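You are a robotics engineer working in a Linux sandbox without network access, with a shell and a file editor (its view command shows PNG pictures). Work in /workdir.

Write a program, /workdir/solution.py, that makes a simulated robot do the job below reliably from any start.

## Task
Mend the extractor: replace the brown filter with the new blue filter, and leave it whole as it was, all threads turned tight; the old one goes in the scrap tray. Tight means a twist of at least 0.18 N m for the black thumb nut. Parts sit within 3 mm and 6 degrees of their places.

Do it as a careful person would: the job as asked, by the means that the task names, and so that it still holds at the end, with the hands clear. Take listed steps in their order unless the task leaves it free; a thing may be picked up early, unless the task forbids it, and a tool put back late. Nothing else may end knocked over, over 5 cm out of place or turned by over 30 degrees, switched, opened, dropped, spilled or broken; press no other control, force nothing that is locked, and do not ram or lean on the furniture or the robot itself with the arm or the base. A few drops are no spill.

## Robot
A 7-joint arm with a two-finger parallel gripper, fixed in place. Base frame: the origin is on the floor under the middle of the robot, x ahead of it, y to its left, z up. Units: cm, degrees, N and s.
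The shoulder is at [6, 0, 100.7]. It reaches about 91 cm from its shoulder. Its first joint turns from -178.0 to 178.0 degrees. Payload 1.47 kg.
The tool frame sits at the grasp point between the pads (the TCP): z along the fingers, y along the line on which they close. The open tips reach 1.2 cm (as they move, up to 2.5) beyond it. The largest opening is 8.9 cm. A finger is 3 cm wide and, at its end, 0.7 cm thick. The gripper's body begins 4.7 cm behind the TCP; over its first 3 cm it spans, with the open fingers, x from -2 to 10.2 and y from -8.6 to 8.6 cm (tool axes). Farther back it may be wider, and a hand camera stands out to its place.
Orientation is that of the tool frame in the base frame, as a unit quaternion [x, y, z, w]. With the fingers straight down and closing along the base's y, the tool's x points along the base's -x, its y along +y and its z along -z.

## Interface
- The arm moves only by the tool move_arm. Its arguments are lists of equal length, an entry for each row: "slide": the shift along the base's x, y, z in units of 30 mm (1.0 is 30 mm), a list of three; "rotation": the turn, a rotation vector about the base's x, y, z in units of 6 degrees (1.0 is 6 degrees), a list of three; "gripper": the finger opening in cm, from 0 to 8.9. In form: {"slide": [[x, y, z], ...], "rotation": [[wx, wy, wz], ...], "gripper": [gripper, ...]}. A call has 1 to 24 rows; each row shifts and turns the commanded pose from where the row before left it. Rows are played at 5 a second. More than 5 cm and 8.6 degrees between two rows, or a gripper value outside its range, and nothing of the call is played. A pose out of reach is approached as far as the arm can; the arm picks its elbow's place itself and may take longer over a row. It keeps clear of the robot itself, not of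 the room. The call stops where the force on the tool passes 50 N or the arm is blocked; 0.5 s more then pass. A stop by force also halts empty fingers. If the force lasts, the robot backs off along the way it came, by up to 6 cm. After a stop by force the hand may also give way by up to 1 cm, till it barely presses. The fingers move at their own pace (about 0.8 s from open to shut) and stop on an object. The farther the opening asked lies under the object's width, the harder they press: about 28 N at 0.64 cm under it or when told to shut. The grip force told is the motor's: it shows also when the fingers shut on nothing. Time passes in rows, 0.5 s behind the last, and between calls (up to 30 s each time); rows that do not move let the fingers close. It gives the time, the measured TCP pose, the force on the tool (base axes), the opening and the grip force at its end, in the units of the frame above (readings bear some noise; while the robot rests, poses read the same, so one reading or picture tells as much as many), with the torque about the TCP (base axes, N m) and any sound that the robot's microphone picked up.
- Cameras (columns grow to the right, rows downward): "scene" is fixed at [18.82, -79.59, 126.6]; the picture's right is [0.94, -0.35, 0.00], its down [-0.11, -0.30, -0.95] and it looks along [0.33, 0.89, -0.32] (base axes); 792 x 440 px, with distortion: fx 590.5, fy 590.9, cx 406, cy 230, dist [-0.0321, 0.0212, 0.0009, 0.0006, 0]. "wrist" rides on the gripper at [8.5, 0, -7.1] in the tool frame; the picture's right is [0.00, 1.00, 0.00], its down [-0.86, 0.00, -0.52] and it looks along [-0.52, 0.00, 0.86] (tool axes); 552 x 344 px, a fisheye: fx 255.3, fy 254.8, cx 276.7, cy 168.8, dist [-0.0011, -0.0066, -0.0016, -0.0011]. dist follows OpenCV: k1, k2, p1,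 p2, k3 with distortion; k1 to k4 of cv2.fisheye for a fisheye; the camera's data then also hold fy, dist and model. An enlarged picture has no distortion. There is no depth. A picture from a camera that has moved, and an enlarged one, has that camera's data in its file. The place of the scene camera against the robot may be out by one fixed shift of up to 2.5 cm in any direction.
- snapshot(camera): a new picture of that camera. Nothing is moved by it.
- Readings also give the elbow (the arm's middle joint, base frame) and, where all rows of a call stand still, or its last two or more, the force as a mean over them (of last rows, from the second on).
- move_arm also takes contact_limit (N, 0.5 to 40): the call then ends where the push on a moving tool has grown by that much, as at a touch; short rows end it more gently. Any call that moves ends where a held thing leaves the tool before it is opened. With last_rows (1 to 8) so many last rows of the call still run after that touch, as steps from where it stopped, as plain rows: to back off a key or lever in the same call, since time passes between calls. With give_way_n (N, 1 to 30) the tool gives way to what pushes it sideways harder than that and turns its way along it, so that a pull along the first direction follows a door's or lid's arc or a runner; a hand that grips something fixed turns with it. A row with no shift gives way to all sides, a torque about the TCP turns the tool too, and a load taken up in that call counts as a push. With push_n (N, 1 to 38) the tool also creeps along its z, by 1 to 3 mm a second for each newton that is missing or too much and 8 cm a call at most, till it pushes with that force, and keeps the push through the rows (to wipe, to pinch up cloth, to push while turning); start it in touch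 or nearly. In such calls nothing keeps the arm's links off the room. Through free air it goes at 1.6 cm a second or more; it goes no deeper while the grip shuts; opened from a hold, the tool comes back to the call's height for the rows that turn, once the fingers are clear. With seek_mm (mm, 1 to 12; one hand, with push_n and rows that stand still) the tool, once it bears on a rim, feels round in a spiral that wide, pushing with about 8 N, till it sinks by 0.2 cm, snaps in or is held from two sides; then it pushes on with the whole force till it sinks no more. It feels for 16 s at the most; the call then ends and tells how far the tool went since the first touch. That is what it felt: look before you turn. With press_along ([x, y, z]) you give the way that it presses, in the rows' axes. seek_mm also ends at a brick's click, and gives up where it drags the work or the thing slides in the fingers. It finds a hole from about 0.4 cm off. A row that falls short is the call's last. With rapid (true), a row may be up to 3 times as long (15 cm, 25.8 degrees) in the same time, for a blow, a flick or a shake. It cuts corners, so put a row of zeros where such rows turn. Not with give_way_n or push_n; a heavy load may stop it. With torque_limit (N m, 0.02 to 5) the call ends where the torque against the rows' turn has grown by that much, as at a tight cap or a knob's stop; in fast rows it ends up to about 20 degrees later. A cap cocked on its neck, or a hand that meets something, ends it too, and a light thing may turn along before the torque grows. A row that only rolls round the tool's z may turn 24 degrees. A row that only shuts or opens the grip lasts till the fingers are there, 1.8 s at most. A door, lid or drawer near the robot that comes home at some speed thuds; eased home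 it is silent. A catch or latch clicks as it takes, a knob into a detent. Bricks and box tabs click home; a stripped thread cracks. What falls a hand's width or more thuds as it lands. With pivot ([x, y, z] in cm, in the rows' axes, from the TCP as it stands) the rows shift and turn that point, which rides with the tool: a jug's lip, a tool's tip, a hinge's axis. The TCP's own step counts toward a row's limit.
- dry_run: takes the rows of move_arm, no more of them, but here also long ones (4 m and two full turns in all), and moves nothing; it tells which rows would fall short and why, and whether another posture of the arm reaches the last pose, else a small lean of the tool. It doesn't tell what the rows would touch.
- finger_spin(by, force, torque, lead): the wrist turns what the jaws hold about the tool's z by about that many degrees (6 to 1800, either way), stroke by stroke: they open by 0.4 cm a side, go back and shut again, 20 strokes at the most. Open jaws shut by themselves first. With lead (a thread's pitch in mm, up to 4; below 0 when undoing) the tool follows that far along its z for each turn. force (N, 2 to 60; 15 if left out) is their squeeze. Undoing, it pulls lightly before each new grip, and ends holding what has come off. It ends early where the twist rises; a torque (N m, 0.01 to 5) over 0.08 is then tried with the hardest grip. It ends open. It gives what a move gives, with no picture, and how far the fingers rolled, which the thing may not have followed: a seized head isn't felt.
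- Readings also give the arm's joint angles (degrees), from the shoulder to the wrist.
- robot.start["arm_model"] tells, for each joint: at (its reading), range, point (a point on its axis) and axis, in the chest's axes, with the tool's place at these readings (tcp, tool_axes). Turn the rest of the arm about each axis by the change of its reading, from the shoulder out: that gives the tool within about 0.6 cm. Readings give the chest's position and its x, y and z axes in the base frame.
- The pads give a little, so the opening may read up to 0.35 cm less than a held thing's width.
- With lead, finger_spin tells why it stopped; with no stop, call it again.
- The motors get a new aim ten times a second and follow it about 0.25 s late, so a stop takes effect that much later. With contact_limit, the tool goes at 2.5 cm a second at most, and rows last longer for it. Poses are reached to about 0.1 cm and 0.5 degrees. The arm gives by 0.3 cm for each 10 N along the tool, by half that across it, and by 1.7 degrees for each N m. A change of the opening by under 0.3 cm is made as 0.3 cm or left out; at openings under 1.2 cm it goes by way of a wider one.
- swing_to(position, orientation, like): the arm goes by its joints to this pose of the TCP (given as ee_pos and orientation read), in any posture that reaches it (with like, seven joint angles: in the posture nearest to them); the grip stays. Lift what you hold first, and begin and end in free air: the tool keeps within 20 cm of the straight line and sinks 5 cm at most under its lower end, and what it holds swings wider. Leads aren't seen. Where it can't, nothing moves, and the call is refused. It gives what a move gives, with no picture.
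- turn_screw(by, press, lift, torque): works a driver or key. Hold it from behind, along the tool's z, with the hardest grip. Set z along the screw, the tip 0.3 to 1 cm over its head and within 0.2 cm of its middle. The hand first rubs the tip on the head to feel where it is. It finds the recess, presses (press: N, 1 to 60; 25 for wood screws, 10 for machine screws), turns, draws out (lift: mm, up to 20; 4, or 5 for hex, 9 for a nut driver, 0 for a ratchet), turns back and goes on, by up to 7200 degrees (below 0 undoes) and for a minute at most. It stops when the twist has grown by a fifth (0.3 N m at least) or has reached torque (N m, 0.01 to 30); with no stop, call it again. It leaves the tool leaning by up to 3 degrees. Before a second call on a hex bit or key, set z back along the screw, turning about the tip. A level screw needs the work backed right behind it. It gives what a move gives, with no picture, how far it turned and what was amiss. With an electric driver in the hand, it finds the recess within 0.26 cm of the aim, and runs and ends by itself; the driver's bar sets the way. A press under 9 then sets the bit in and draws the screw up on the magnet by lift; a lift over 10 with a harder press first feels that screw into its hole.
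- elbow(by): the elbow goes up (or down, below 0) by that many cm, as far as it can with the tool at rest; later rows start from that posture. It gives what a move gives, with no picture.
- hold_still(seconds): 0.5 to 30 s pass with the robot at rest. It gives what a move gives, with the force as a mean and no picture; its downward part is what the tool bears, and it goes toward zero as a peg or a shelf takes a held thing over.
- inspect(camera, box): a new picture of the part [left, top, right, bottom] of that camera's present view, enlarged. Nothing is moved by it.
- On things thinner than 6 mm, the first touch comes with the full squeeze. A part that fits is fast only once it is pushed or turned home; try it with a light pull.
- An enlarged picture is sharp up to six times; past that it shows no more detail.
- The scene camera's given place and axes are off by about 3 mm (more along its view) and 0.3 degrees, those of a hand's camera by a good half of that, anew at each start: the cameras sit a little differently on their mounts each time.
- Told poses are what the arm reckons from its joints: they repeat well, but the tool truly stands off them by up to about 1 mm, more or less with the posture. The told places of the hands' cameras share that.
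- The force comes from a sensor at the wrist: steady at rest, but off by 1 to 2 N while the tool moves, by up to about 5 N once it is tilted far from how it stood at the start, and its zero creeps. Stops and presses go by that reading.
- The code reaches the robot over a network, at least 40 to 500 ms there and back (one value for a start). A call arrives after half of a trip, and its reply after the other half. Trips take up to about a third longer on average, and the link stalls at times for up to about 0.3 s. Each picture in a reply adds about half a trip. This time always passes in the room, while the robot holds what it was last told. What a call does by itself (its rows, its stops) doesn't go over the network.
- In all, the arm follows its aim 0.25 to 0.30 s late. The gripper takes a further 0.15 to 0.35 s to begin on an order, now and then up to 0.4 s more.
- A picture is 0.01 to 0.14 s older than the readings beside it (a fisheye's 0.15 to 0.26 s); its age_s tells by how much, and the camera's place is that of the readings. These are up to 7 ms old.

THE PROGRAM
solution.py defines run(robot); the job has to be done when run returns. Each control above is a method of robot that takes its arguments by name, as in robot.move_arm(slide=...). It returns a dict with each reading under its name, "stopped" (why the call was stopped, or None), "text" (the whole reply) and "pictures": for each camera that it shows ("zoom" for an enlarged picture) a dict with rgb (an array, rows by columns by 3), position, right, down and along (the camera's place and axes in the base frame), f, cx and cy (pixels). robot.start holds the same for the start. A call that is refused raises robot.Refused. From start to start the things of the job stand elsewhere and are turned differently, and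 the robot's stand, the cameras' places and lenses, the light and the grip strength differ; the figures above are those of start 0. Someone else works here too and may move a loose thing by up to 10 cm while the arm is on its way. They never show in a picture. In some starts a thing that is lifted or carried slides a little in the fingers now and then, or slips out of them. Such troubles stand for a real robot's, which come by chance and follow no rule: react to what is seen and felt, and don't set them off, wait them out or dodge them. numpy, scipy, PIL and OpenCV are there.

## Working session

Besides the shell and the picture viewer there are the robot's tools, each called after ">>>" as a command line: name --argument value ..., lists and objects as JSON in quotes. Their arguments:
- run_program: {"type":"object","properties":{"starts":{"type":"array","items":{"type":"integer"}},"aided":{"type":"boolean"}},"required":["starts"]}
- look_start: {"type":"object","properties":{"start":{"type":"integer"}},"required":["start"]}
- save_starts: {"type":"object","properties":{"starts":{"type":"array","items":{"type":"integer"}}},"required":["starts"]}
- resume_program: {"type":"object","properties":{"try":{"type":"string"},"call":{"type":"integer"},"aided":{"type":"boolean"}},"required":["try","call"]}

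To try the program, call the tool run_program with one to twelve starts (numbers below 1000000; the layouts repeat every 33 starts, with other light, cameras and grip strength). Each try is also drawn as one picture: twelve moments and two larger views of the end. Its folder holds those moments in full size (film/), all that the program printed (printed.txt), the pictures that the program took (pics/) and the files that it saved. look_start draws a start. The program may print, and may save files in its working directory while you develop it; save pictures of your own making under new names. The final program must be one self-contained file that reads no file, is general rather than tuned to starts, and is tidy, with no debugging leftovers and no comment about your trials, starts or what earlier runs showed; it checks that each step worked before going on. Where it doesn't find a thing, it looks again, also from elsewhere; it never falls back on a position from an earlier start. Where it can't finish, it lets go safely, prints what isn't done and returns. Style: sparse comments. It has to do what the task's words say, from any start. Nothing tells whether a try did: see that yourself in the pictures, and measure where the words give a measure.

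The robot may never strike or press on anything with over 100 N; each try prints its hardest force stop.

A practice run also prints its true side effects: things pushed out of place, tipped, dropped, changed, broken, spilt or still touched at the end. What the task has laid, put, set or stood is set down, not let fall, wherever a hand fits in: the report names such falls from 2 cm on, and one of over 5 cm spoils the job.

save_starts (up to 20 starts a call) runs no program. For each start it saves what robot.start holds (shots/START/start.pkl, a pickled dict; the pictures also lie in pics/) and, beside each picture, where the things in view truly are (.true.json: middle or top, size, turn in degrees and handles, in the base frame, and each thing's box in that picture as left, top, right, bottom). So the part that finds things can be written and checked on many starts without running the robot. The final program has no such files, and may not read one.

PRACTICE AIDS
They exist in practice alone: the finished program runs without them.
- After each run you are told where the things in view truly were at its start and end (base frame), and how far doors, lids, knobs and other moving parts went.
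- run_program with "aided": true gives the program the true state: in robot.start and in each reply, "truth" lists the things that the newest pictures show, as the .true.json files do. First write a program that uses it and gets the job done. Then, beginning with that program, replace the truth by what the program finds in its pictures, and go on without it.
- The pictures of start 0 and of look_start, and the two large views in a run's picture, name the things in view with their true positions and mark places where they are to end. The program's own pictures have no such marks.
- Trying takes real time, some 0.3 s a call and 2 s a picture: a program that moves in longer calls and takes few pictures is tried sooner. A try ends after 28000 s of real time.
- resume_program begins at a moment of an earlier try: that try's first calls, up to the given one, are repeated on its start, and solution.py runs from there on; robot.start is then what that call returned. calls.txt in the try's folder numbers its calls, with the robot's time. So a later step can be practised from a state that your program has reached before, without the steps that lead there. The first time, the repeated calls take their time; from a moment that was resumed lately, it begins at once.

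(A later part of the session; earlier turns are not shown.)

```bash
cd /workdir && wc -l src/*.py && cat src/a_head.py src/b_vision.py
```

```text
   66 src/a_head.py
  331 src/b_vision.py
  153 src/c_arm.py
  656 src/d_job.py
 1206 total
"""Swap the fume extractor's brown filter for the blue one. Lengths are in cm, angles in degrees."""
from collections import namedtuple

import cv2
import numpy as np
from scipy.ndimage import distance_transform_edt, gaussian_filter1d, label, maximum_filter
from scipy.optimize import least_squares
from scipy.signal import fftconvolve
from scipy.spatial.transform import Rotation

# foot and rim bound the outer wall; bite is where the finger tips end; all from the underside.
# hue is the middle and the spread of the colour's angle in Lab.
Part = namedtuple("Part", "name radius height foot rim hole bite hue")
NUT = Part("thumb nut", 1.5, 1.6, 0.4, 1.55, 0.4, 0.5, None)
COVER = Part("cover", 2.89, 1.1, 0.0, 0.8, 0.36, 0.2, None)
FELT = Part("felt filter", 2.79, 1.6, 0.0, 1.6, 0.47, 0.3, (144, 18))
PAPER = Part("paper filter", 2.79, 2.4, 0.0, 2.4, 0.47, 0.35, (53, 10))
BROWN = Part("brown filter", 2.79, 2.6, 0.0, 2.6, 0.47, 0.35, (70, 10))
BLUE = Part("blue filter", 2.79, 2.6, 0.0, 2.6, 0.47, 0.35, (283, 18))
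MENDED = [BLUE, PAPER, FELT, COVER, NUT]

# The extractor and the trays, heights from the bench top.
BODY_HALF, BODY_TOP = 5.8, 5.0
SEAT_RADIUS, SEAT_TOP = 3.385, 5.6
ROD_TOP, PITCH_MM = 14.5, 1.0
TRAY_SIDE, TRAY_RIM, TRAY_FLOOR = 13.4, 2.4, 0.4
USUAL_BENCH = 74.0

# N m: well over the 0.18 asked for, and too little to turn the loose extractor along.
TWIST = 0.3
SETBACKS = 10

SHOULDER = np.array([6.0, 0.0, 100.7])
UP = np.array([0.0, 0.0, 1.0])


class Trouble(Exception):
    """A step did not work out."""


class Refusal(Trouble):
    """The robot did not take a call."""


def azimuth(point):
    return np.degrees(np.arctan2(point[1] - SHOULDER[1], point[0] - SHOULDER[0]))


def heading(angle):
    return np.array([np.cos(np.radians(angle)), np.sin(np.radians(angle)), 0.0])


def at(point, z):
    return np.array([point[0], point[1], z])


def apart(a, b):
    return float(np.hypot(a[0] - b[0], a[1] - b[1]))


def turned(degrees):
    return Rotation.from_rotvec(degrees, degrees=True)


def wrapped(angle):
    return (angle + 180) % 360 - 180


# ---------------------------------------------------------------- pictures

class Grid:
    """A square of cells in the horizontal plane."""

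    def __init__(self, centre, half, step):
        ticks = np.arange(-round(half / step), round(half / step) + 1) * step
        self.step = step
        self.x, self.y = np.meshgrid(centre[0] + ticks, centre[1] + ticks, indexing="ij")

    def away(self, point):
        return np.hypot(self.x - point[0], self.y - point[1])

    def point(self, cell):
        return np.array([self.x[cell], self.y[cell]])

    def read(self, values, points):
        cells = np.rint((points[..., :2] - self.point((0, 0))) / self.step).astype(int)
        cells = cells.clip(0, len(self.x) - 1)
        return values[cells[..., 0], cells[..., 1]]

    def stencil(self, reach):
        """Offsets of the cells around one, as complex numbers."""
        near = Grid((0, 0), reach + 3 * self.step, self.step)
        return near.x + 1j * near.y

    def peaks(self, score, least, count):
        tops = (score == maximum_filter(score, int(2 / self.step))) & (score > least)
        cells = sorted(zip(*np.nonzero(tops)), key=lambda cell: -score[cell])
        return [(self.point(cell), float(score[cell])) for cell in cells[:count]]


class Camera:
    """A camera as told, with a correction (shift, turn) of its mount."""

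    def __init__(self, data, mount):
        self.data = data
        told = np.array([data["right"], data["down"], data["along"]], float)
        self.position = np.asarray(data["position"], float) + mount[:3] @ told
        self.axes = turned(mount[3:]).as_matrix() @ told

    def project(self, points):
        x, y, z = np.moveaxis((points - self.position) @ self.axes.T, -1, 0)
        data = self.data
        if data.get("model") == "fisheye":
            off = np.hypot(x, y) + 1e-9
            angle = np.minimum(np.arctan2(off, z), 1.5)
            scale = angle * np.polyval([*data["dist"][::-1], 1], angle ** 2) / off
        else:
            scale = 1 / np.maximum(z, 1e-3)
        return np.stack([data["f"] * x * scale + data["cx"],
                         data.get("fy", data["f"]) * y * scale + data["cy"]], -1)

    def scale(self, point):
        """Pixels to a centimetre."""
        a, b = self.project(np.array([point, point + 0.1 * self.axes[0]]))
        return max(np.linalg.norm(a - b) / 0.1, 1e-3)


class View(Camera):
    def __init__(self, data, mount):
        super().__init__(data, mount)
        self.lab = cv2.cvtColor(np.asarray(data["rgb"], np.float32) / 255, cv2.COLOR_RGB2Lab)

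    def shows(self, pixels):
        height, width = self.lab.shape[:2]
        u, v = pixels[..., 0], pixels[..., 1]
        inside = (u > 2) & (v > 2) & (u < width - 3) & (v < height - 3)
        if self.data.get("model") == "fisheye":
            inside &= np.hypot(u - self.data["cx"], v - self.data["cy"]) < 0.48 * width
        return inside

    def sample(self, pixels, image=None):
        pixels = pixels.astype(np.float32)
        return cv2.remap(self.lab if image is None else image, pixels[..., 0], pixels[..., 1],
                         cv2.INTER_LINEAR, borderMode=cv2.BORDER_REPLICATE)

    def flat(self, grid, z):
        """The picture as seen from straight above on the plane z, and where it is valid."""
        points = np.stack([grid.x, grid.y, np.full_like(grid.x, z)], -1)
        pixels = self.project(points)
        blur = max(0.4 * grid.step * self.scale(points.mean((0, 1))), 0.5)
        return self.sample(pixels, cv2.GaussianBlur(self.lab, (0, 0), blur)), self.shows(pixels)


def slopes(lab):
    along_x, along_y = np.gradient(cv2.GaussianBlur(lab, (0, 0), 0.7), axis=(0, 1))
    return along_x + 1j * along_y


def edge_field(lab, valid):
    """Edge directions at twice their angle; the size tends to 1 for any clear edge."""
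    slope = slopes(lab)
    return valid * (slope ** 2).sum(-1) / ((abs(slope) ** 2).sum(-1) + 1.5 ** 2)


def correlate(image, kernel):
    return fftconvolve(image, np.conj(kernel[::-1, ::-1]) / abs(kernel).sum(), "same").real


def ring_score(grid, field, radius):
    cells = grid.stencil(radius)
    band = np.exp(-0.5 * ((abs(cells) - radius) / (0.6 * grid.step)) ** 2)
    return correlate(field, band * np.exp(2j * np.angle(cells)))


def square_score(grid, field, half):
    best = -1
    for yaw in np.radians(np.arange(0, 90, 6)):
        cells = grid.stencil(1.42 * half) * np.exp(-1j * yaw)
        x, y = abs(cells.real), abs(cells.imag)
        band = np.exp(-0.5 * ((np.maximum(x, y) - half) / (0.7 * grid.step)) ** 2)
        best = np.maximum(best, correlate(field, band * np.sign(x - y) * np.exp(2j * yaw)))
    return best


def band_mean(grid, image, inner, outer):
    reach = abs(grid.stencil(outer))
    return correlate(image, ((reach >= inner) & (reach <= outer)).astype(float))


def likeness(part, face, around):
    """How well a face colour (L, a, b) suits the part, from 0 to 1."""
    light, a, b = face
    chroma = np.hypot(a, b) / (light + 16)
    if part.hue is not None:
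        off = wrapped(np.degrees(np.arctan2(b, a)) - part.hue[0]) / part.hue[1]
        return np.clip((chroma - 0.25) / 0.15, 0, 1) * np.exp(-0.5 * off ** 2)
    grey = np.clip((0.32 - chroma) / 0.1, 0, 1)
    return grey * np.clip((0.85 - light / around) / 0.15, 0, 1) if part is NUT else grey


def find_part(view, part, grid, floor):
    """Likely places of a part that lies flat at the height floor, the best first."""
    lab, valid = view.flat(grid, floor + part.rim)
    face = [band_mean(grid, lab[..., k], 0.6, part.radius - 0.4) for k in range(3)]
    around = band_mean(grid, lab[..., 0], part.radius + 1, part.radius + 2) + 1
    score = ring_score(grid, edge_field(lab, valid), part.radius) * likeness(part, face, around)
    return grid.peaks(score, 0.3, 3)


def find_lumps(view, part, grid, z):
    """Patches of the part's colour and size, however it lies: middle, narrow width and its direction."""
    lab, valid = view.flat(grid, z)
    match = valid & (likeness(part, np.moveaxis(lab, -1, 0), np.percentile(lab[valid, 0], 70)) > 0.4)
    for middle, (wide, narrow), turn in patches(grid, match, 0.8 * part.radius * part.height):
        if 1.8 * part.radius < wide < 2.5 * part.radius:
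            yield middle, narrow, turn + 90


def patches(grid, mask, least):
    """The box round each patch of at least that area: middle, sides and the longer side's direction."""
    labels, _ = label(cv2.morphologyEx(mask.astype(np.uint8), cv2.MORPH_CLOSE, np.ones((3, 3), np.uint8)))
    for k in 1 + np.flatnonzero(np.bincount(labels.ravel())[1:] * grid.step ** 2 > least):
        cells = np.stack([grid.x[labels == k], grid.y[labels == k]], -1).astype(np.float32)
        middle, sides, turn = cv2.minAreaRect(cells)
        yield np.array(middle), sorted(sides, reverse=True), turn + 90 * (sides[0] < sides[1])


def layers(stack):
    """Each part on the rod with the height of its underside."""
    return list(zip(stack, SEAT_TOP + np.cumsum([0] + [part.height for part in stack])))


def find_extractor(view, grid, bench, stack):
    lab, valid = view.flat(grid, bench + BODY_TOP)
    field = edge_field(lab, valid)
    body = band_mean(grid, lab[..., 0], SEAT_RADIUS + 0.4, BODY_HALF - 0.4)
    middle = band_mean(grid, lab[..., 0], 0, SEAT_RADIUS)
    scores = [ring_score(grid, field, SEAT_RADIUS), square_score(grid, field, BODY_HALF - 0.1)]
    for part, level in layers(stack)[-2:]:
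        field = edge_field(*view.flat(grid, bench + level + part.rim))
        scores.append(ring_score(grid, field, part.radius))
    return grid.peaks(np.mean(scores, 0) * np.clip((body - middle) / 10, 0, 1), 0.25, 3)


def body_turn(view, rod):
    """The direction of a side of the extractor's square body."""
    grid = Grid(rod, 8.5, 0.2)
    field = edge_field(*view.flat(grid, rod[2] + BODY_TOP))
    return np.degrees(np.angle((field[abs(grid.away(rod) - 6.6) < 1.4] ** 2).sum())) / 4


def find_tray(view, grid, bench):
    """The middle of the red tray, if the picture shows all four of its sides."""
    lab, valid = view.flat(grid, bench + TRAY_RIM)
    hue = np.degrees(np.arctan2(lab[..., 2], lab[..., 1]))
    red = valid & (lab[..., 1] > 0.3 * (lab[..., 0] + 16)) & (abs(hue - 28) < 17)
    for middle, (wide, narrow), _ in patches(grid, red, 0.45 * TRAY_SIDE ** 2):
        if TRAY_SIDE - 1.4 < narrow and wide < TRAY_SIDE + 2.2:
            return middle
    return None


def bare_bench(view, grid, bench, near):
    """Cells that show plain bench top; its colour is taken from the surroundings of near."""
    lab, valid = view.flat(grid, bench)
    light = cv2.GaussianBlur(lab[..., 0], (0, 0), 0.7) + 16
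    tint = cv2.GaussianBlur(lab[..., 1:], (0, 0), 0.7) / light[..., None]
    plain = valid & (np.linalg.norm(slopes(lab), axis=-1) < 0.035 * light)
    sample = plain & (grid.away(near) < 25) & (light > 45) & (np.linalg.norm(tint, axis=-1) < 0.22)
    if sample.sum() * grid.step ** 2 < 200:
        return np.zeros_like(plain)
    plain &= np.linalg.norm(tint - np.median(tint[sample], 0), axis=-1) < 0.07
    labels, _ = label(plain & (light > 0.55 * np.median(light[sample])))
    return (labels > 0) & (np.bincount(labels.ravel())[labels] * grid.step ** 2 > 220)


# ---------------------------------------------------------------- fitting round outlines

# An edge is (radius, height, kind); a solid (radius, from, to) may hide it.
Shape = namedtuple("Shape", "edges solids")
Fit = namedtuple("Fit", "point axis support")
STANDING = [1, 1, 0.02, 0.01, 0.01]


def part_shape(part, with_foot=True):
    edges = [(part.radius, part.rim, "rim"), (part.hole, part.height, "whole")]
    return Shape(edges + [(part.radius, part.foot, "foot")] * with_foot, [])


def extractor_shape(stack):
    edges = [(SEAT_RADIUS, BODY_TOP, "whole")]
    solids = [(part.radius, level + part.foot, level + part.rim) for part, level in layers(stack)]
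    edges += [(part.radius, level + part.rim, "rim") for part, level in layers(stack) if part is NUT]
    return Shape(edges, solids + [(SEAT_RADIUS - 0.35, SEAT_TOP, SEAT_TOP)])


def placed(pose, points):
    """pose is x, y, z and the lean about x and y."""
    return pose[:3] + turned([pose[3], pose[4], 0]).apply(points)


def outline(shape, pose, eye):
    """The visible points of the shape's edges and their tangents, in its own frame."""
    eye = turned([pose[3], pose[4], 0]).inv().apply(eye - pose[:3])
    points, tangents = [], []
    for radius, height, kind in shape.edges:
        spin = np.exp(2j * np.pi * np.linspace(0, 1, 24 if radius < 1 else 96, endpoint=False))
        ring = np.stack([radius * spin.real, radius * spin.imag, np.full(len(spin), height)], -1)
        facing = spin.real * eye[0] + spin.imag * eye[1] - radius
        seen = {"rim": facing < 0.3, "foot": facing > 0.3, "whole": np.isfinite(facing)}[kind]
        for wide, low, high in shape.solids:
            for z in np.linspace(low, high, 4):
                if z > height + 0.1:
                    cut = ring + (eye - ring) * (z - height) / (eye[2] - height)
                    seen &= np.hypot(cut[:, 0], cut[:, 1]) > wide + 0.15
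        points.append(ring[seen])
        tangents.append(np.stack([-spin.imag, spin.real, 0 * spin.real], -1)[seen])
    return np.vstack(points), np.vstack(tangents)


def match_edges(view, camera, shape, pose, window):
    """Pairs outline points with the edges within window of them; also tells the share met."""
    points, tangents = outline(shape, pose, camera.position)
    pixels = camera.project(placed(pose, points))
    along = camera.project(placed(pose, points + 0.01 * tangents)) - pixels
    along /= np.linalg.norm(along, axis=1, keepdims=True) + 1e-9
    across = along[:, ::-1] * [1, -1]
    if not len(points):
        return points, pixels, across, 0.0
    scale = camera.scale(placed(pose, points).mean(0))
    reach = np.clip(window * scale, 1.5, 60)
    steps = np.arange(-reach - 3, reach + 3, 0.5)
    line = pixels[:, None] + steps[:, None] * across[:, None]
    profile = np.mean([view.sample(line + k * along[:, None]) for k in range(-2, 3)], 0)
    strength = 2 * np.linalg.norm(gaussian_filter1d(profile, 1.8, axis=1, order=1), axis=-1)
    peak = (strength >= np.roll(strength, 1, 1)) & (strength >= np.roll(strength, -1, 1))
    merit = (peak & (abs(steps) <= reach)) * np.sqrt(strength) * np.exp(-0.5 * (steps / reach) ** 2)
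    rows, best = np.arange(len(points)), merit.argmax(1).clip(1, len(steps) - 2)
    before, top, after = (strength[rows, best + k] for k in (-1, 0, 1))
    offset = steps[best] + 0.25 * (before - after) / np.minimum(before - 2 * top + after, -1e-6)
    found = (merit[rows, best] > 0) & (top > 0.7) & view.shows(pixels)
    support = np.mean(found & (abs(offset) < max(0.04 * scale, 1.0)))
    return points[found], (pixels + offset[:, None] * across)[found], across[found], support


def edge_errors(camera, pose, match):
    points, pixels, across, _ = match
    if not len(points):
        return np.zeros(0)
    return ((camera.project(placed(pose, points)) - pixels) * across).sum(1)


def fit_shape(view, shape, point, spread, axis=UP):
    """Refines a place; spread is how far each of the pose's five numbers is expected to be off."""
    lean = np.cross(UP, axis)[:2] / np.sinc(np.arccos(min(axis[2], 1.0)) / np.pi)
    guess = np.r_[point, np.degrees(lean)]
    pose = guess
    for window in (0.3, 0.18, 0.1, 0.06):
        match = match_edges(view, view, shape, pose, window)
        soft = max(0.2 * window * view.scale(pose[:3]), 0.5)

        def errors(x):
            off = edge_errors(view, x, match)
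            return np.r_[0.5 * off / np.sqrt(1 + (off / soft) ** 2), (x - guess) / spread]

        pose = least_squares(errors, pose, x_scale=[1, 1, 1, 20, 20], max_nfev=12).x
    support = match_edges(view, view, shape, pose, 0.06)[3]
    return Fit(pose[:3], turned([pose[3], pose[4], 0]).apply(UP), support)


def fit_mount(views, shape, point):
    """From several views of one upright shape: its place, the camera mount and the worst support."""
    guess = np.r_[point, np.zeros(6)]
    spread = np.array([2, 2, 0.5, 0.15, 0.15, 0.3, 0.17, 0.17, 0.17])
    best = guess
    for window in (0.5, 0.4, 0.25, 0.12, 0.08, 0.08):
        pose = np.r_[best[:3], 0, 0]
        matches = [match_edges(v, Camera(v.data, best[3:]), shape, pose, window) for v in views]
        soft = 20 * window

        def errors(x):
            off = np.concatenate([edge_errors(Camera(v.data, x[3:]), np.r_[x[:3], 0, 0], match)
                                  for v, match in zip(views, matches)])
            return np.r_[0.15 * off / np.sqrt(1 + (off / soft) ** 2), (x - guess) / spread]

        best = least_squares(errors, best, max_nfev=12).x
    return best[:3], best[3:], min(match[3] for match in matches)


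def face_likeness(view, part, fit):
    spin = np.exp(2j * np.pi * np.linspace(0, 1, 32, endpoint=False))
    side = np.cross(fit.axis, [1, 0, 0])
    side /= np.linalg.norm(side)
    ring = spin.real[:, None] * side + spin.imag[:, None] * np.cross(fit.axis, side)
    top = fit.point + part.height * fit.axis
    face, around = view.sample(view.project(top + np.array([0.65 * ring, 1.8 * ring]) * part.radius))
    return float(likeness(part, np.median(face, 0), np.percentile(around[:, 0], 80) + 1))
```

```bash
cd /workdir && cat src/c_arm.py && cat dev/build.sh dev/harness.py
```

```text
# ---------------------------------------------------------------- the arm

def hand(yaw, tilt=0.0):
    """Fingers down and leaning forward by tilt, with the camera toward yaw."""
    return Rotation.from_euler("ZYX", [yaw, -tilt, 180], degrees=True)


def tip_reach(width):
    return np.interp(width, [0, 3, 4, 5.6, 6.5, 7.5, 8.9], [2.44, 2.5, 2.43, 2.2, 2.02, 1.76, 1.23])


def stretch(place, pose):
    """How far the wrist is from the shoulder."""
    axis = pose.apply(UP)
    flange = place - 24.7 * axis - SHOULDER
    along = flange @ axis
    return np.hypot(np.linalg.norm(flange - along * axis) - 7.6, along)


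def grasp_offset(part, yaw, tilt):
    """From the middle of a part's underside to the TCP that holds it."""
    tip, sin, cos = tip_reach(2 * part.radius), np.sin(np.radians(tilt)), np.cos(np.radians(tilt))
    return (part.bite + tip * cos + 1.5 * sin) * UP - max(tip * sin - 1.5 * cos - 0.2, 0) * heading(yaw)


def hand_points(width):
    """Points on the fingers, the camera, the palm and the wrist, in the tool frame."""
    side = [(x, width / 2 + out, z) for x in (-1.5, 0, 1.5)
            for out, z in ((0.5, tip_reach(width)), (1.8, 0), (3.2, -2.5))]
    side += [(x, y, -4.7) for x, y in ((-2, 4), (2, 4), (-2, 8.6), (2, 8.6), (7, 2), (10.2, 1), (10.2, 3))]
    side += [(x, y, z) for x, y in ((-5.5, 1), (-4, 4), (0, 5.5), (4, 4), (5.5, 1))
             for z in (-10, -14, -18, -22, -26, -30)]
    return np.vstack([side, np.array(side) * [1, -1, 1]])


class Arm:
    """The robot's controls with its latest readings."""

    def __init__(self, robot):
        self.robot = robot
        self.mount = np.zeros(6)
        self.held_width = None
        self.note(robot.start)
        self.grip = min(self.width, 8.9)
        self.lens = robot.start["pictures"]["wrist"], self.place, self.pose

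    def note(self, reply):
        self.place = np.array(reply["ee_pos"], float)
        self.pose = Rotation.from_quat(reply["orientation"])
        self.width, self.joints = reply["width"], reply["joint angles"]

    def call(self, control, **arguments):
        """Tells why the call was stopped, if it was."""
        try:
            reply = getattr(self.robot, control)(**arguments)
        except self.robot.Refused as refusal:
            raise Refusal(f"{control} was refused: {refusal}") from refusal
        self.note(reply)
        if self.held_width and self.width < self.held_width - 0.7:
            self.held_width = None
            raise Trouble("the part slipped out of the fingers")
        return reply["stopped"]

    def play(self, shift, turn, count, **options):
        """Spreads a shift and a turn over rows, and lets the arm come to rest."""
        rows = [(np.asarray(shift) / count / 3, np.asarray(turn) / count / 6)] * count
        rows.append((np.zeros(3), np.zeros(3)))
        for first in range(0, len(rows), 24):
            slides, turns = np.array(rows[first:first + 24]).transpose(1, 0, 2).tolist()
            stopped = self.call("move_arm", slide=slides, rotation=turns,
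                                gripper=[self.grip] * len(slides), **options)
            if stopped:
                return stopped
        return None

    def feel(self, place, pose=None, step=0.5, **options):
        """Goes toward a pose; tells why it stopped short, if it did."""
        turn = np.zeros(3) if pose is None else (pose * self.pose.inv()).as_rotvec(degrees=True)
        rows = max(np.linalg.norm(place - self.place) / step, np.linalg.norm(turn) / 8, 1)
        return self.play(place - self.place, turn, int(np.ceil(rows)), **options)

    def move(self, place, pose=None, step=3.0, **options):
        stopped = self.feel(place, pose, step, **options)
        if stopped or np.linalg.norm(place - self.place) > 1.0:
            raise Trouble(f"the hand did not get to {place.round(1)}: {stopped or 'out of reach'}")

    def align(self, place, pose):
        for _ in range(3):
            self.move(place, pose, step=2.0)
            if np.linalg.norm(place - self.place) < 0.08 and (pose * self.pose.inv()).magnitude() < 0.012:
                return

    def unroll(self):
        """Turns the last joint back to the middle of its range."""
        angle = -self.joints[6]
        if abs(angle) > 20:
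            self.play(np.zeros(3), angle * self.pose.apply(UP), int(np.ceil(abs(angle) / 20)))

    def spin(self, angle, **options):
        """Turns the nut between the fingers along its thread."""
        self.held_width = None
        stopped = self.call("finger_spin", by=angle, force=25, lead=float(np.sign(angle)) * PITCH_MM, **options)
        self.grip = self.width
        return stopped or ""

    def press(self, force, rows=4, **options):
        return self.play(np.zeros(3), np.zeros(3), rows, push_n=force, press_along=[0, 0, -1], **options)

    def open(self, width):
        self.held_width = None
        if abs(min(width, 8.9) - self.grip) > 0.1:
            self.grip = min(float(width), 8.9)
            self.play(np.zeros(3), np.zeros(3), 1)

    def close(self, width, give):
        self.grip = 0.0
        self.play(np.zeros(3), np.zeros(3), 2)
        if abs(self.width - width) > give:
            raise Trouble(f"the fingers closed to {self.width} cm instead of {width:.1f}")
        self.held_width = self.width

    def swing(self, place, pose):
        """Goes by the joints into the plain posture; a refused way may be found on another try."""
        for rise in (0, 1, 2, 3):
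            try:
                stopped = self.call("swing_to", position=(place + rise * UP).tolist(), like=[float(azimuth(place)), 0, 0, 100, 0, 60, 0],
                                    orientation=pose.as_quat().tolist())
            except Refusal:
                continue
            if not stopped:
                return
        raise Trouble("the arm could not swing into its plain posture")

    def camera(self):
        data, place, pose = self.lens
        turn = self.pose * pose.inv()
        moved = {key: turn.apply(np.array(data[key])) for key in ("right", "down", "along")}
        moved["position"] = self.place + turn.apply(data["position"] - place)
        return Camera({**data, **moved}, self.mount)

    def look(self, point=None, reach=5.0):
        """The hand camera's picture, enlarged around the point if one is given and in view."""
        if point is not None:
            camera = self.camera()
            height, width = camera.data["rgb"].shape[:2]
            middle, half = camera.project(point), reach * camera.scale(point)
            box = np.r_[middle - half, middle + half].clip(0, [width, height] * 2).astype(int)
            if min(box[2:] - box[:2]) > 20:
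                reply = self.robot.inspect(camera="wrist", box=box.tolist())
                return View(reply["pictures"]["zoom"], self.mount)
        return View(self.robot.snapshot(camera="wrist")["pictures"]["wrist"], self.mount)
#!/bin/bash
# build.sh final | dev [extra.py]
cd /workdir
if [ "$1" = final ]; then cat src/*.py > solution.py; else cat src/*.py dev/harness.py $2 > solution.py; fi
python3 -m py_compile solution.py && rm -rf __pycache__; python3 -m pyflakes solution.py 2>/dev/null | head


# ======== development harness (not part of the final program) ========
import builtins as _b, functools as _ft, pickle as _pk, traceback as _tb, time as _tm
_log = open('log.txt', 'w'); _depth = [0]; _truth = {}; _now = [0]; _job = [None]; _ncall = [0]
np.set_printoptions(precision=2, suppress=True, linewidth=200)
def _say(*a): _b.print('%6.1f ' % _now[0] + '  ' * _depth[0] + ' '.join(str(x) for x in a), file=_log, flush=True)
def print(*a): _say('PRINT', *a); _b.print(*a) if not str(a[0]).startswith('The blue') else 0
_NAMES = {'thumb nut': 'black thumb nut', 'cover': 'grey filter cover', 'felt filter': 'green felt filter', 'paper filter': 'pleated paper filter', 'brown filter': 'brown filter', 'blue filter': 'blue filter'}
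def _short(x):
    if isinstance(x, Part): return x.name
    if isinstance(x, Fit): return 'Fit(%s lean %.1f sup %.2f)' % (x.point, np.degrees(np.arccos(min(1, abs(x.axis[2])))), x.support)
    if isinstance(x, Rotation): return 'R%s' % x.as_euler('ZYX', degrees=True).round(0)
    if isinstance(x, (View, Grid, Shape)): return type(x).__name__
    if isinstance(x, (float, np.floating)): return '%.2f' % x
    if isinstance(x, (list, tuple)): return '[' + ' '.join(_short(y) for y in x) + ']'
    if callable(x): return getattr(x, '__name__', 'f')
    return str(x)
import os as _os
_start = int((_os.getcwd().split('start')[-1] + '/').split('/')[0]) if 'start' in _os.getcwd() else -1
_rng = np.random.default_rng(max(_start, 0)); _drops = [0]
def _inject(r, name, kw):
    j = _job[0]
    if not 1000 <= _start < 2000 or name != 'move_arm' or not j or not j.held or not j.arm.held_width or 'push_n' in kw: return None
    n = len(kw['slide']); far = 3 * np.linalg.norm(np.sum(kw['slide'], 0))
    if far < 0.5 or j.underside()[2] < j.bench + 2 or _drops[0] >= 3 or _rng.random() > (0.3 if far > 3 and np.hypot(*np.sum(kw['slide'], 0)[:2]) > 1 else 0.02): return None
    k = int(_rng.integers(0, max(n - 3, 1))); _drops[0] += 1; _ncall[0] += 2
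    sl, ro = kw['slide'][:k + 3], kw['rotation'][:k + 3]; g = [0.0 if i < k else min(j.arm.width + 1.0, 8.9) for i in range(len(sl))]
    r.move_arm(slide=sl, rotation=ro, gripper=g)
    r.hold_still(seconds=1.0)
    o = dict(r.move_arm(slide=[[0, 0, 0]] * 3, rotation=[[0, 0, 0]] * 3, gripper=[0.0] * 3)); o['stopped'] = 'the held thing left the tool'
    _say('INJECT', j.held.name, 'at', np.array(o['ee_pos']), 'rod dist %.1f' % apart(o['ee_pos'], j.rod))
    return o
class _Robot:
    def __init__(s, r): s._r = r; s.start = r.start; s.Refused = r.Refused; s._see(r.start)
    def _see(s, o, name=''):
        tr = o.get('truth') or []
        if isinstance(tr, dict): tr = tr.get('things', [])
        for t in tr:
            if t.get('tilt') is None: continue
            c = np.array(t.get('centre', t.get('top')), float); old = _truth.get(t['name'])
            if old is None or np.linalg.norm(old[0] - c) > 0.05 or abs(old[1] - (t.get('tilt') or 0)) > 0.5 or (name == 'finger_spin' and 'nut' in t['name']):
                _say('      TRUE', t['name'], c, 'yaw', t.get('yaw'), 'tilt', t.get('tilt'))
            _truth[t['name']] = c, t.get('tilt') or 0
    def __getattr__(s, name):
        def f(**kw):
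            o = _inject(s._r, name, kw) or getattr(s._r, name)(**kw); _ncall[0] += 1; _now[0] = o.get('time_s', _now[0])
            opts = {k: v for k, v in kw.items() if k not in ('slide', 'rotation', 'gripper', 'position', 'orientation', 'like', 'camera', 'press_along')}
            if 'ee_pos' in o:
                e = Rotation.from_quat(o['orientation']).as_euler('ZYX', degrees=True)
                _say('#%d' % _ncall[0], name[:4], opts or '', np.array(o['ee_pos']), 'y%.0f t%.1f' % (e[0], -e[1]), 'F', o['contact_force'], 'Tz', o['wrist_torque'][2], 'w', o['width'], 'j3/7', o['joint angles'][2], o['joint angles'][6], ('STOP ' + o['stopped'].split('; the commanded')[0].replace('the force on the tool changed by as much as was asked', 'contact').replace('stopped in ', '')[:150]) if o['stopped'] else '')
                if name == 'finger_spin' or 'torque_limit' in kw or 'sound' in o: _say('     TEXT', [l for l in o['text'].split('\n') if not l.startswith(('time_s', 'ee_pos', 'orient', 'contact_f', 'width', 'joint', 'elbow', 'chest'))])
            else: _say('#%d' % _ncall[0], name, opts)
            s._see(o, name); return o
        return f
_nested = [False]; _troubles = []
def _state():
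    j = _job[0]; d = {k: v for k, v in j.__dict__.items() if k != 'arm'}
    def plain(v):
        if isinstance(v, Part): return ('Part', v.name)
        if isinstance(v, Fit): return ('Fit', tuple(v))
        if isinstance(v, list): return [plain(x) for x in v]
        if isinstance(v, dict): return {plain(k): plain(x) for k, x in v.items()}
        return v
    d = {k: plain(v) for k, v in d.items() if not isinstance(v, Grid)}
    data, place, pose = j.arm.lens
    d['_arm'] = dict(mount=j.arm.mount, grip=j.arm.grip, held_width=j.arm.held_width)
    for k in ('bare', 'tall'): d[k] = d[k].astype(np.float16) if k == 'tall' else d[k]
    return d
def _trace(owner, name):
    f = getattr(owner, name) if owner else globals()[name]
    @_ft.wraps(f)
    def g(*a, **k):
        if owner and name not in _QUIET: _say('>', name, *[_short(x) for x in a[1:]]); _depth[0] += 1
        if name in _MARKS and not _nested[0]: _pk.dump(_state(), open('state%03d.pkl' % _ncall[0], 'wb'))
        t = _tm.process_time()
        try: r = f(*a, **k)
        except Trouble as e:
            if owner and name not in _QUIET: _depth[0] -= 1
            if not getattr(e, 'said', 0): _say('! TROUBLE in', name, e); e.said = 1; _troubles.append('%d:%s' % (_now[0], str(e)[:60]))
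            raise
        if owner and name not in _QUIET: _depth[0] -= 1
        if r is not None and not isinstance(r, View): _say('<', name, _short(r), '(%.1fs)' % (_tm.process_time() - t) if _tm.process_time() - t > 1 else '')
        if name in ('measure_rod', 'calibrate'): _say('  rod', a[0].rod, 'mount', a[0].arm.mount if name == 'calibrate' else '')
        if name == 'gauge': h = a[0].hold; _say('  hold', h.point, h.axis, 'world', a[0].arm.place + a[0].arm.pose.apply(h.point))
        if name == 'chart':
            j = a[0]; cv2.imwrite('map.png', cv2.resize(np.dstack([j.bare * 120, j.bare * 120, j.tall * 9]).astype(np.uint8)[::-1, ::-1], None, fx=2, fy=2))
        return r
    setattr(owner, name, g) if owner else globals().__setitem__(name, g)
_QUIET = {'best_hand', 'sits', 'on_rod', 'spot', 'free_spot'}; _MARKS = {'shift', 'recover'}
_SKIP = {'heights', 'awkwardness', 'overhead', 'level', 'standoff', 'tilts', 'sweep', 'carry_pose', 'rise', 'travel', 'rod_hand', 'let_go', 'seize', 'mend', 'work', 'advance', 'underside', 'wide_views', 'perch'}
for _n, _f in list(Job.__dict__.items()):
    if callable(_f) and not _n.startswith('_') and _n not in _SKIP: _trace(Job, _n)
for _n in ('fit_shape', 'find_extractor', 'find_tray', 'find_part', 'face_likeness'): _trace(None, _n)
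_init = Job.__init__
def _init2(self, robot): _init(self, robot); _job[0] = self
Job.__init__ = _init2
_run = run
def _restore(robot, path):
    _ncall[0] = int(path[-7:-4])
    d = _pk.load(open(path, 'rb')); parts = {p.name: p for p in (NUT, COVER, FELT, PAPER, BROWN, BLUE)}
    def live(v):
        if isinstance(v, tuple) and v and isinstance(v[0], str) and v[0] == 'Part': return parts[v[1]]
        if isinstance(v, tuple) and v and isinstance(v[0], str) and v[0] == 'Fit': return Fit(*v[1])
        if isinstance(v, list): return [live(x) for x in v]
        if isinstance(v, dict): return {live(k): live(x) for k, x in v.items()}
        return v
    start = {**robot.hold_still(seconds=0.5)}; start['pictures'] = robot.snapshot(camera='wrist')['pictures']; robot.start = start
    j = Job(robot); j.arm.__dict__.update(d.pop('_arm')); j.__dict__.update({k: live(v) for k, v in d.items()}); j.tall = j.tall.astype(float)
    return j
def run(robot):
    t = _tm.time(); robot = _Robot(robot)
    try:
        if 'resumed' in globals(): resumed(robot)
        else: _run(robot)
    except Exception: _say(_tb.format_exc()); _b.print(_tb.format_exc()[-80:])
    _b.print(_start, 'calls', _ncall[0], 'sim', _now[0], 'done', _job[0].done, 'troubles', len(_troubles), _troubles[-1:])
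```

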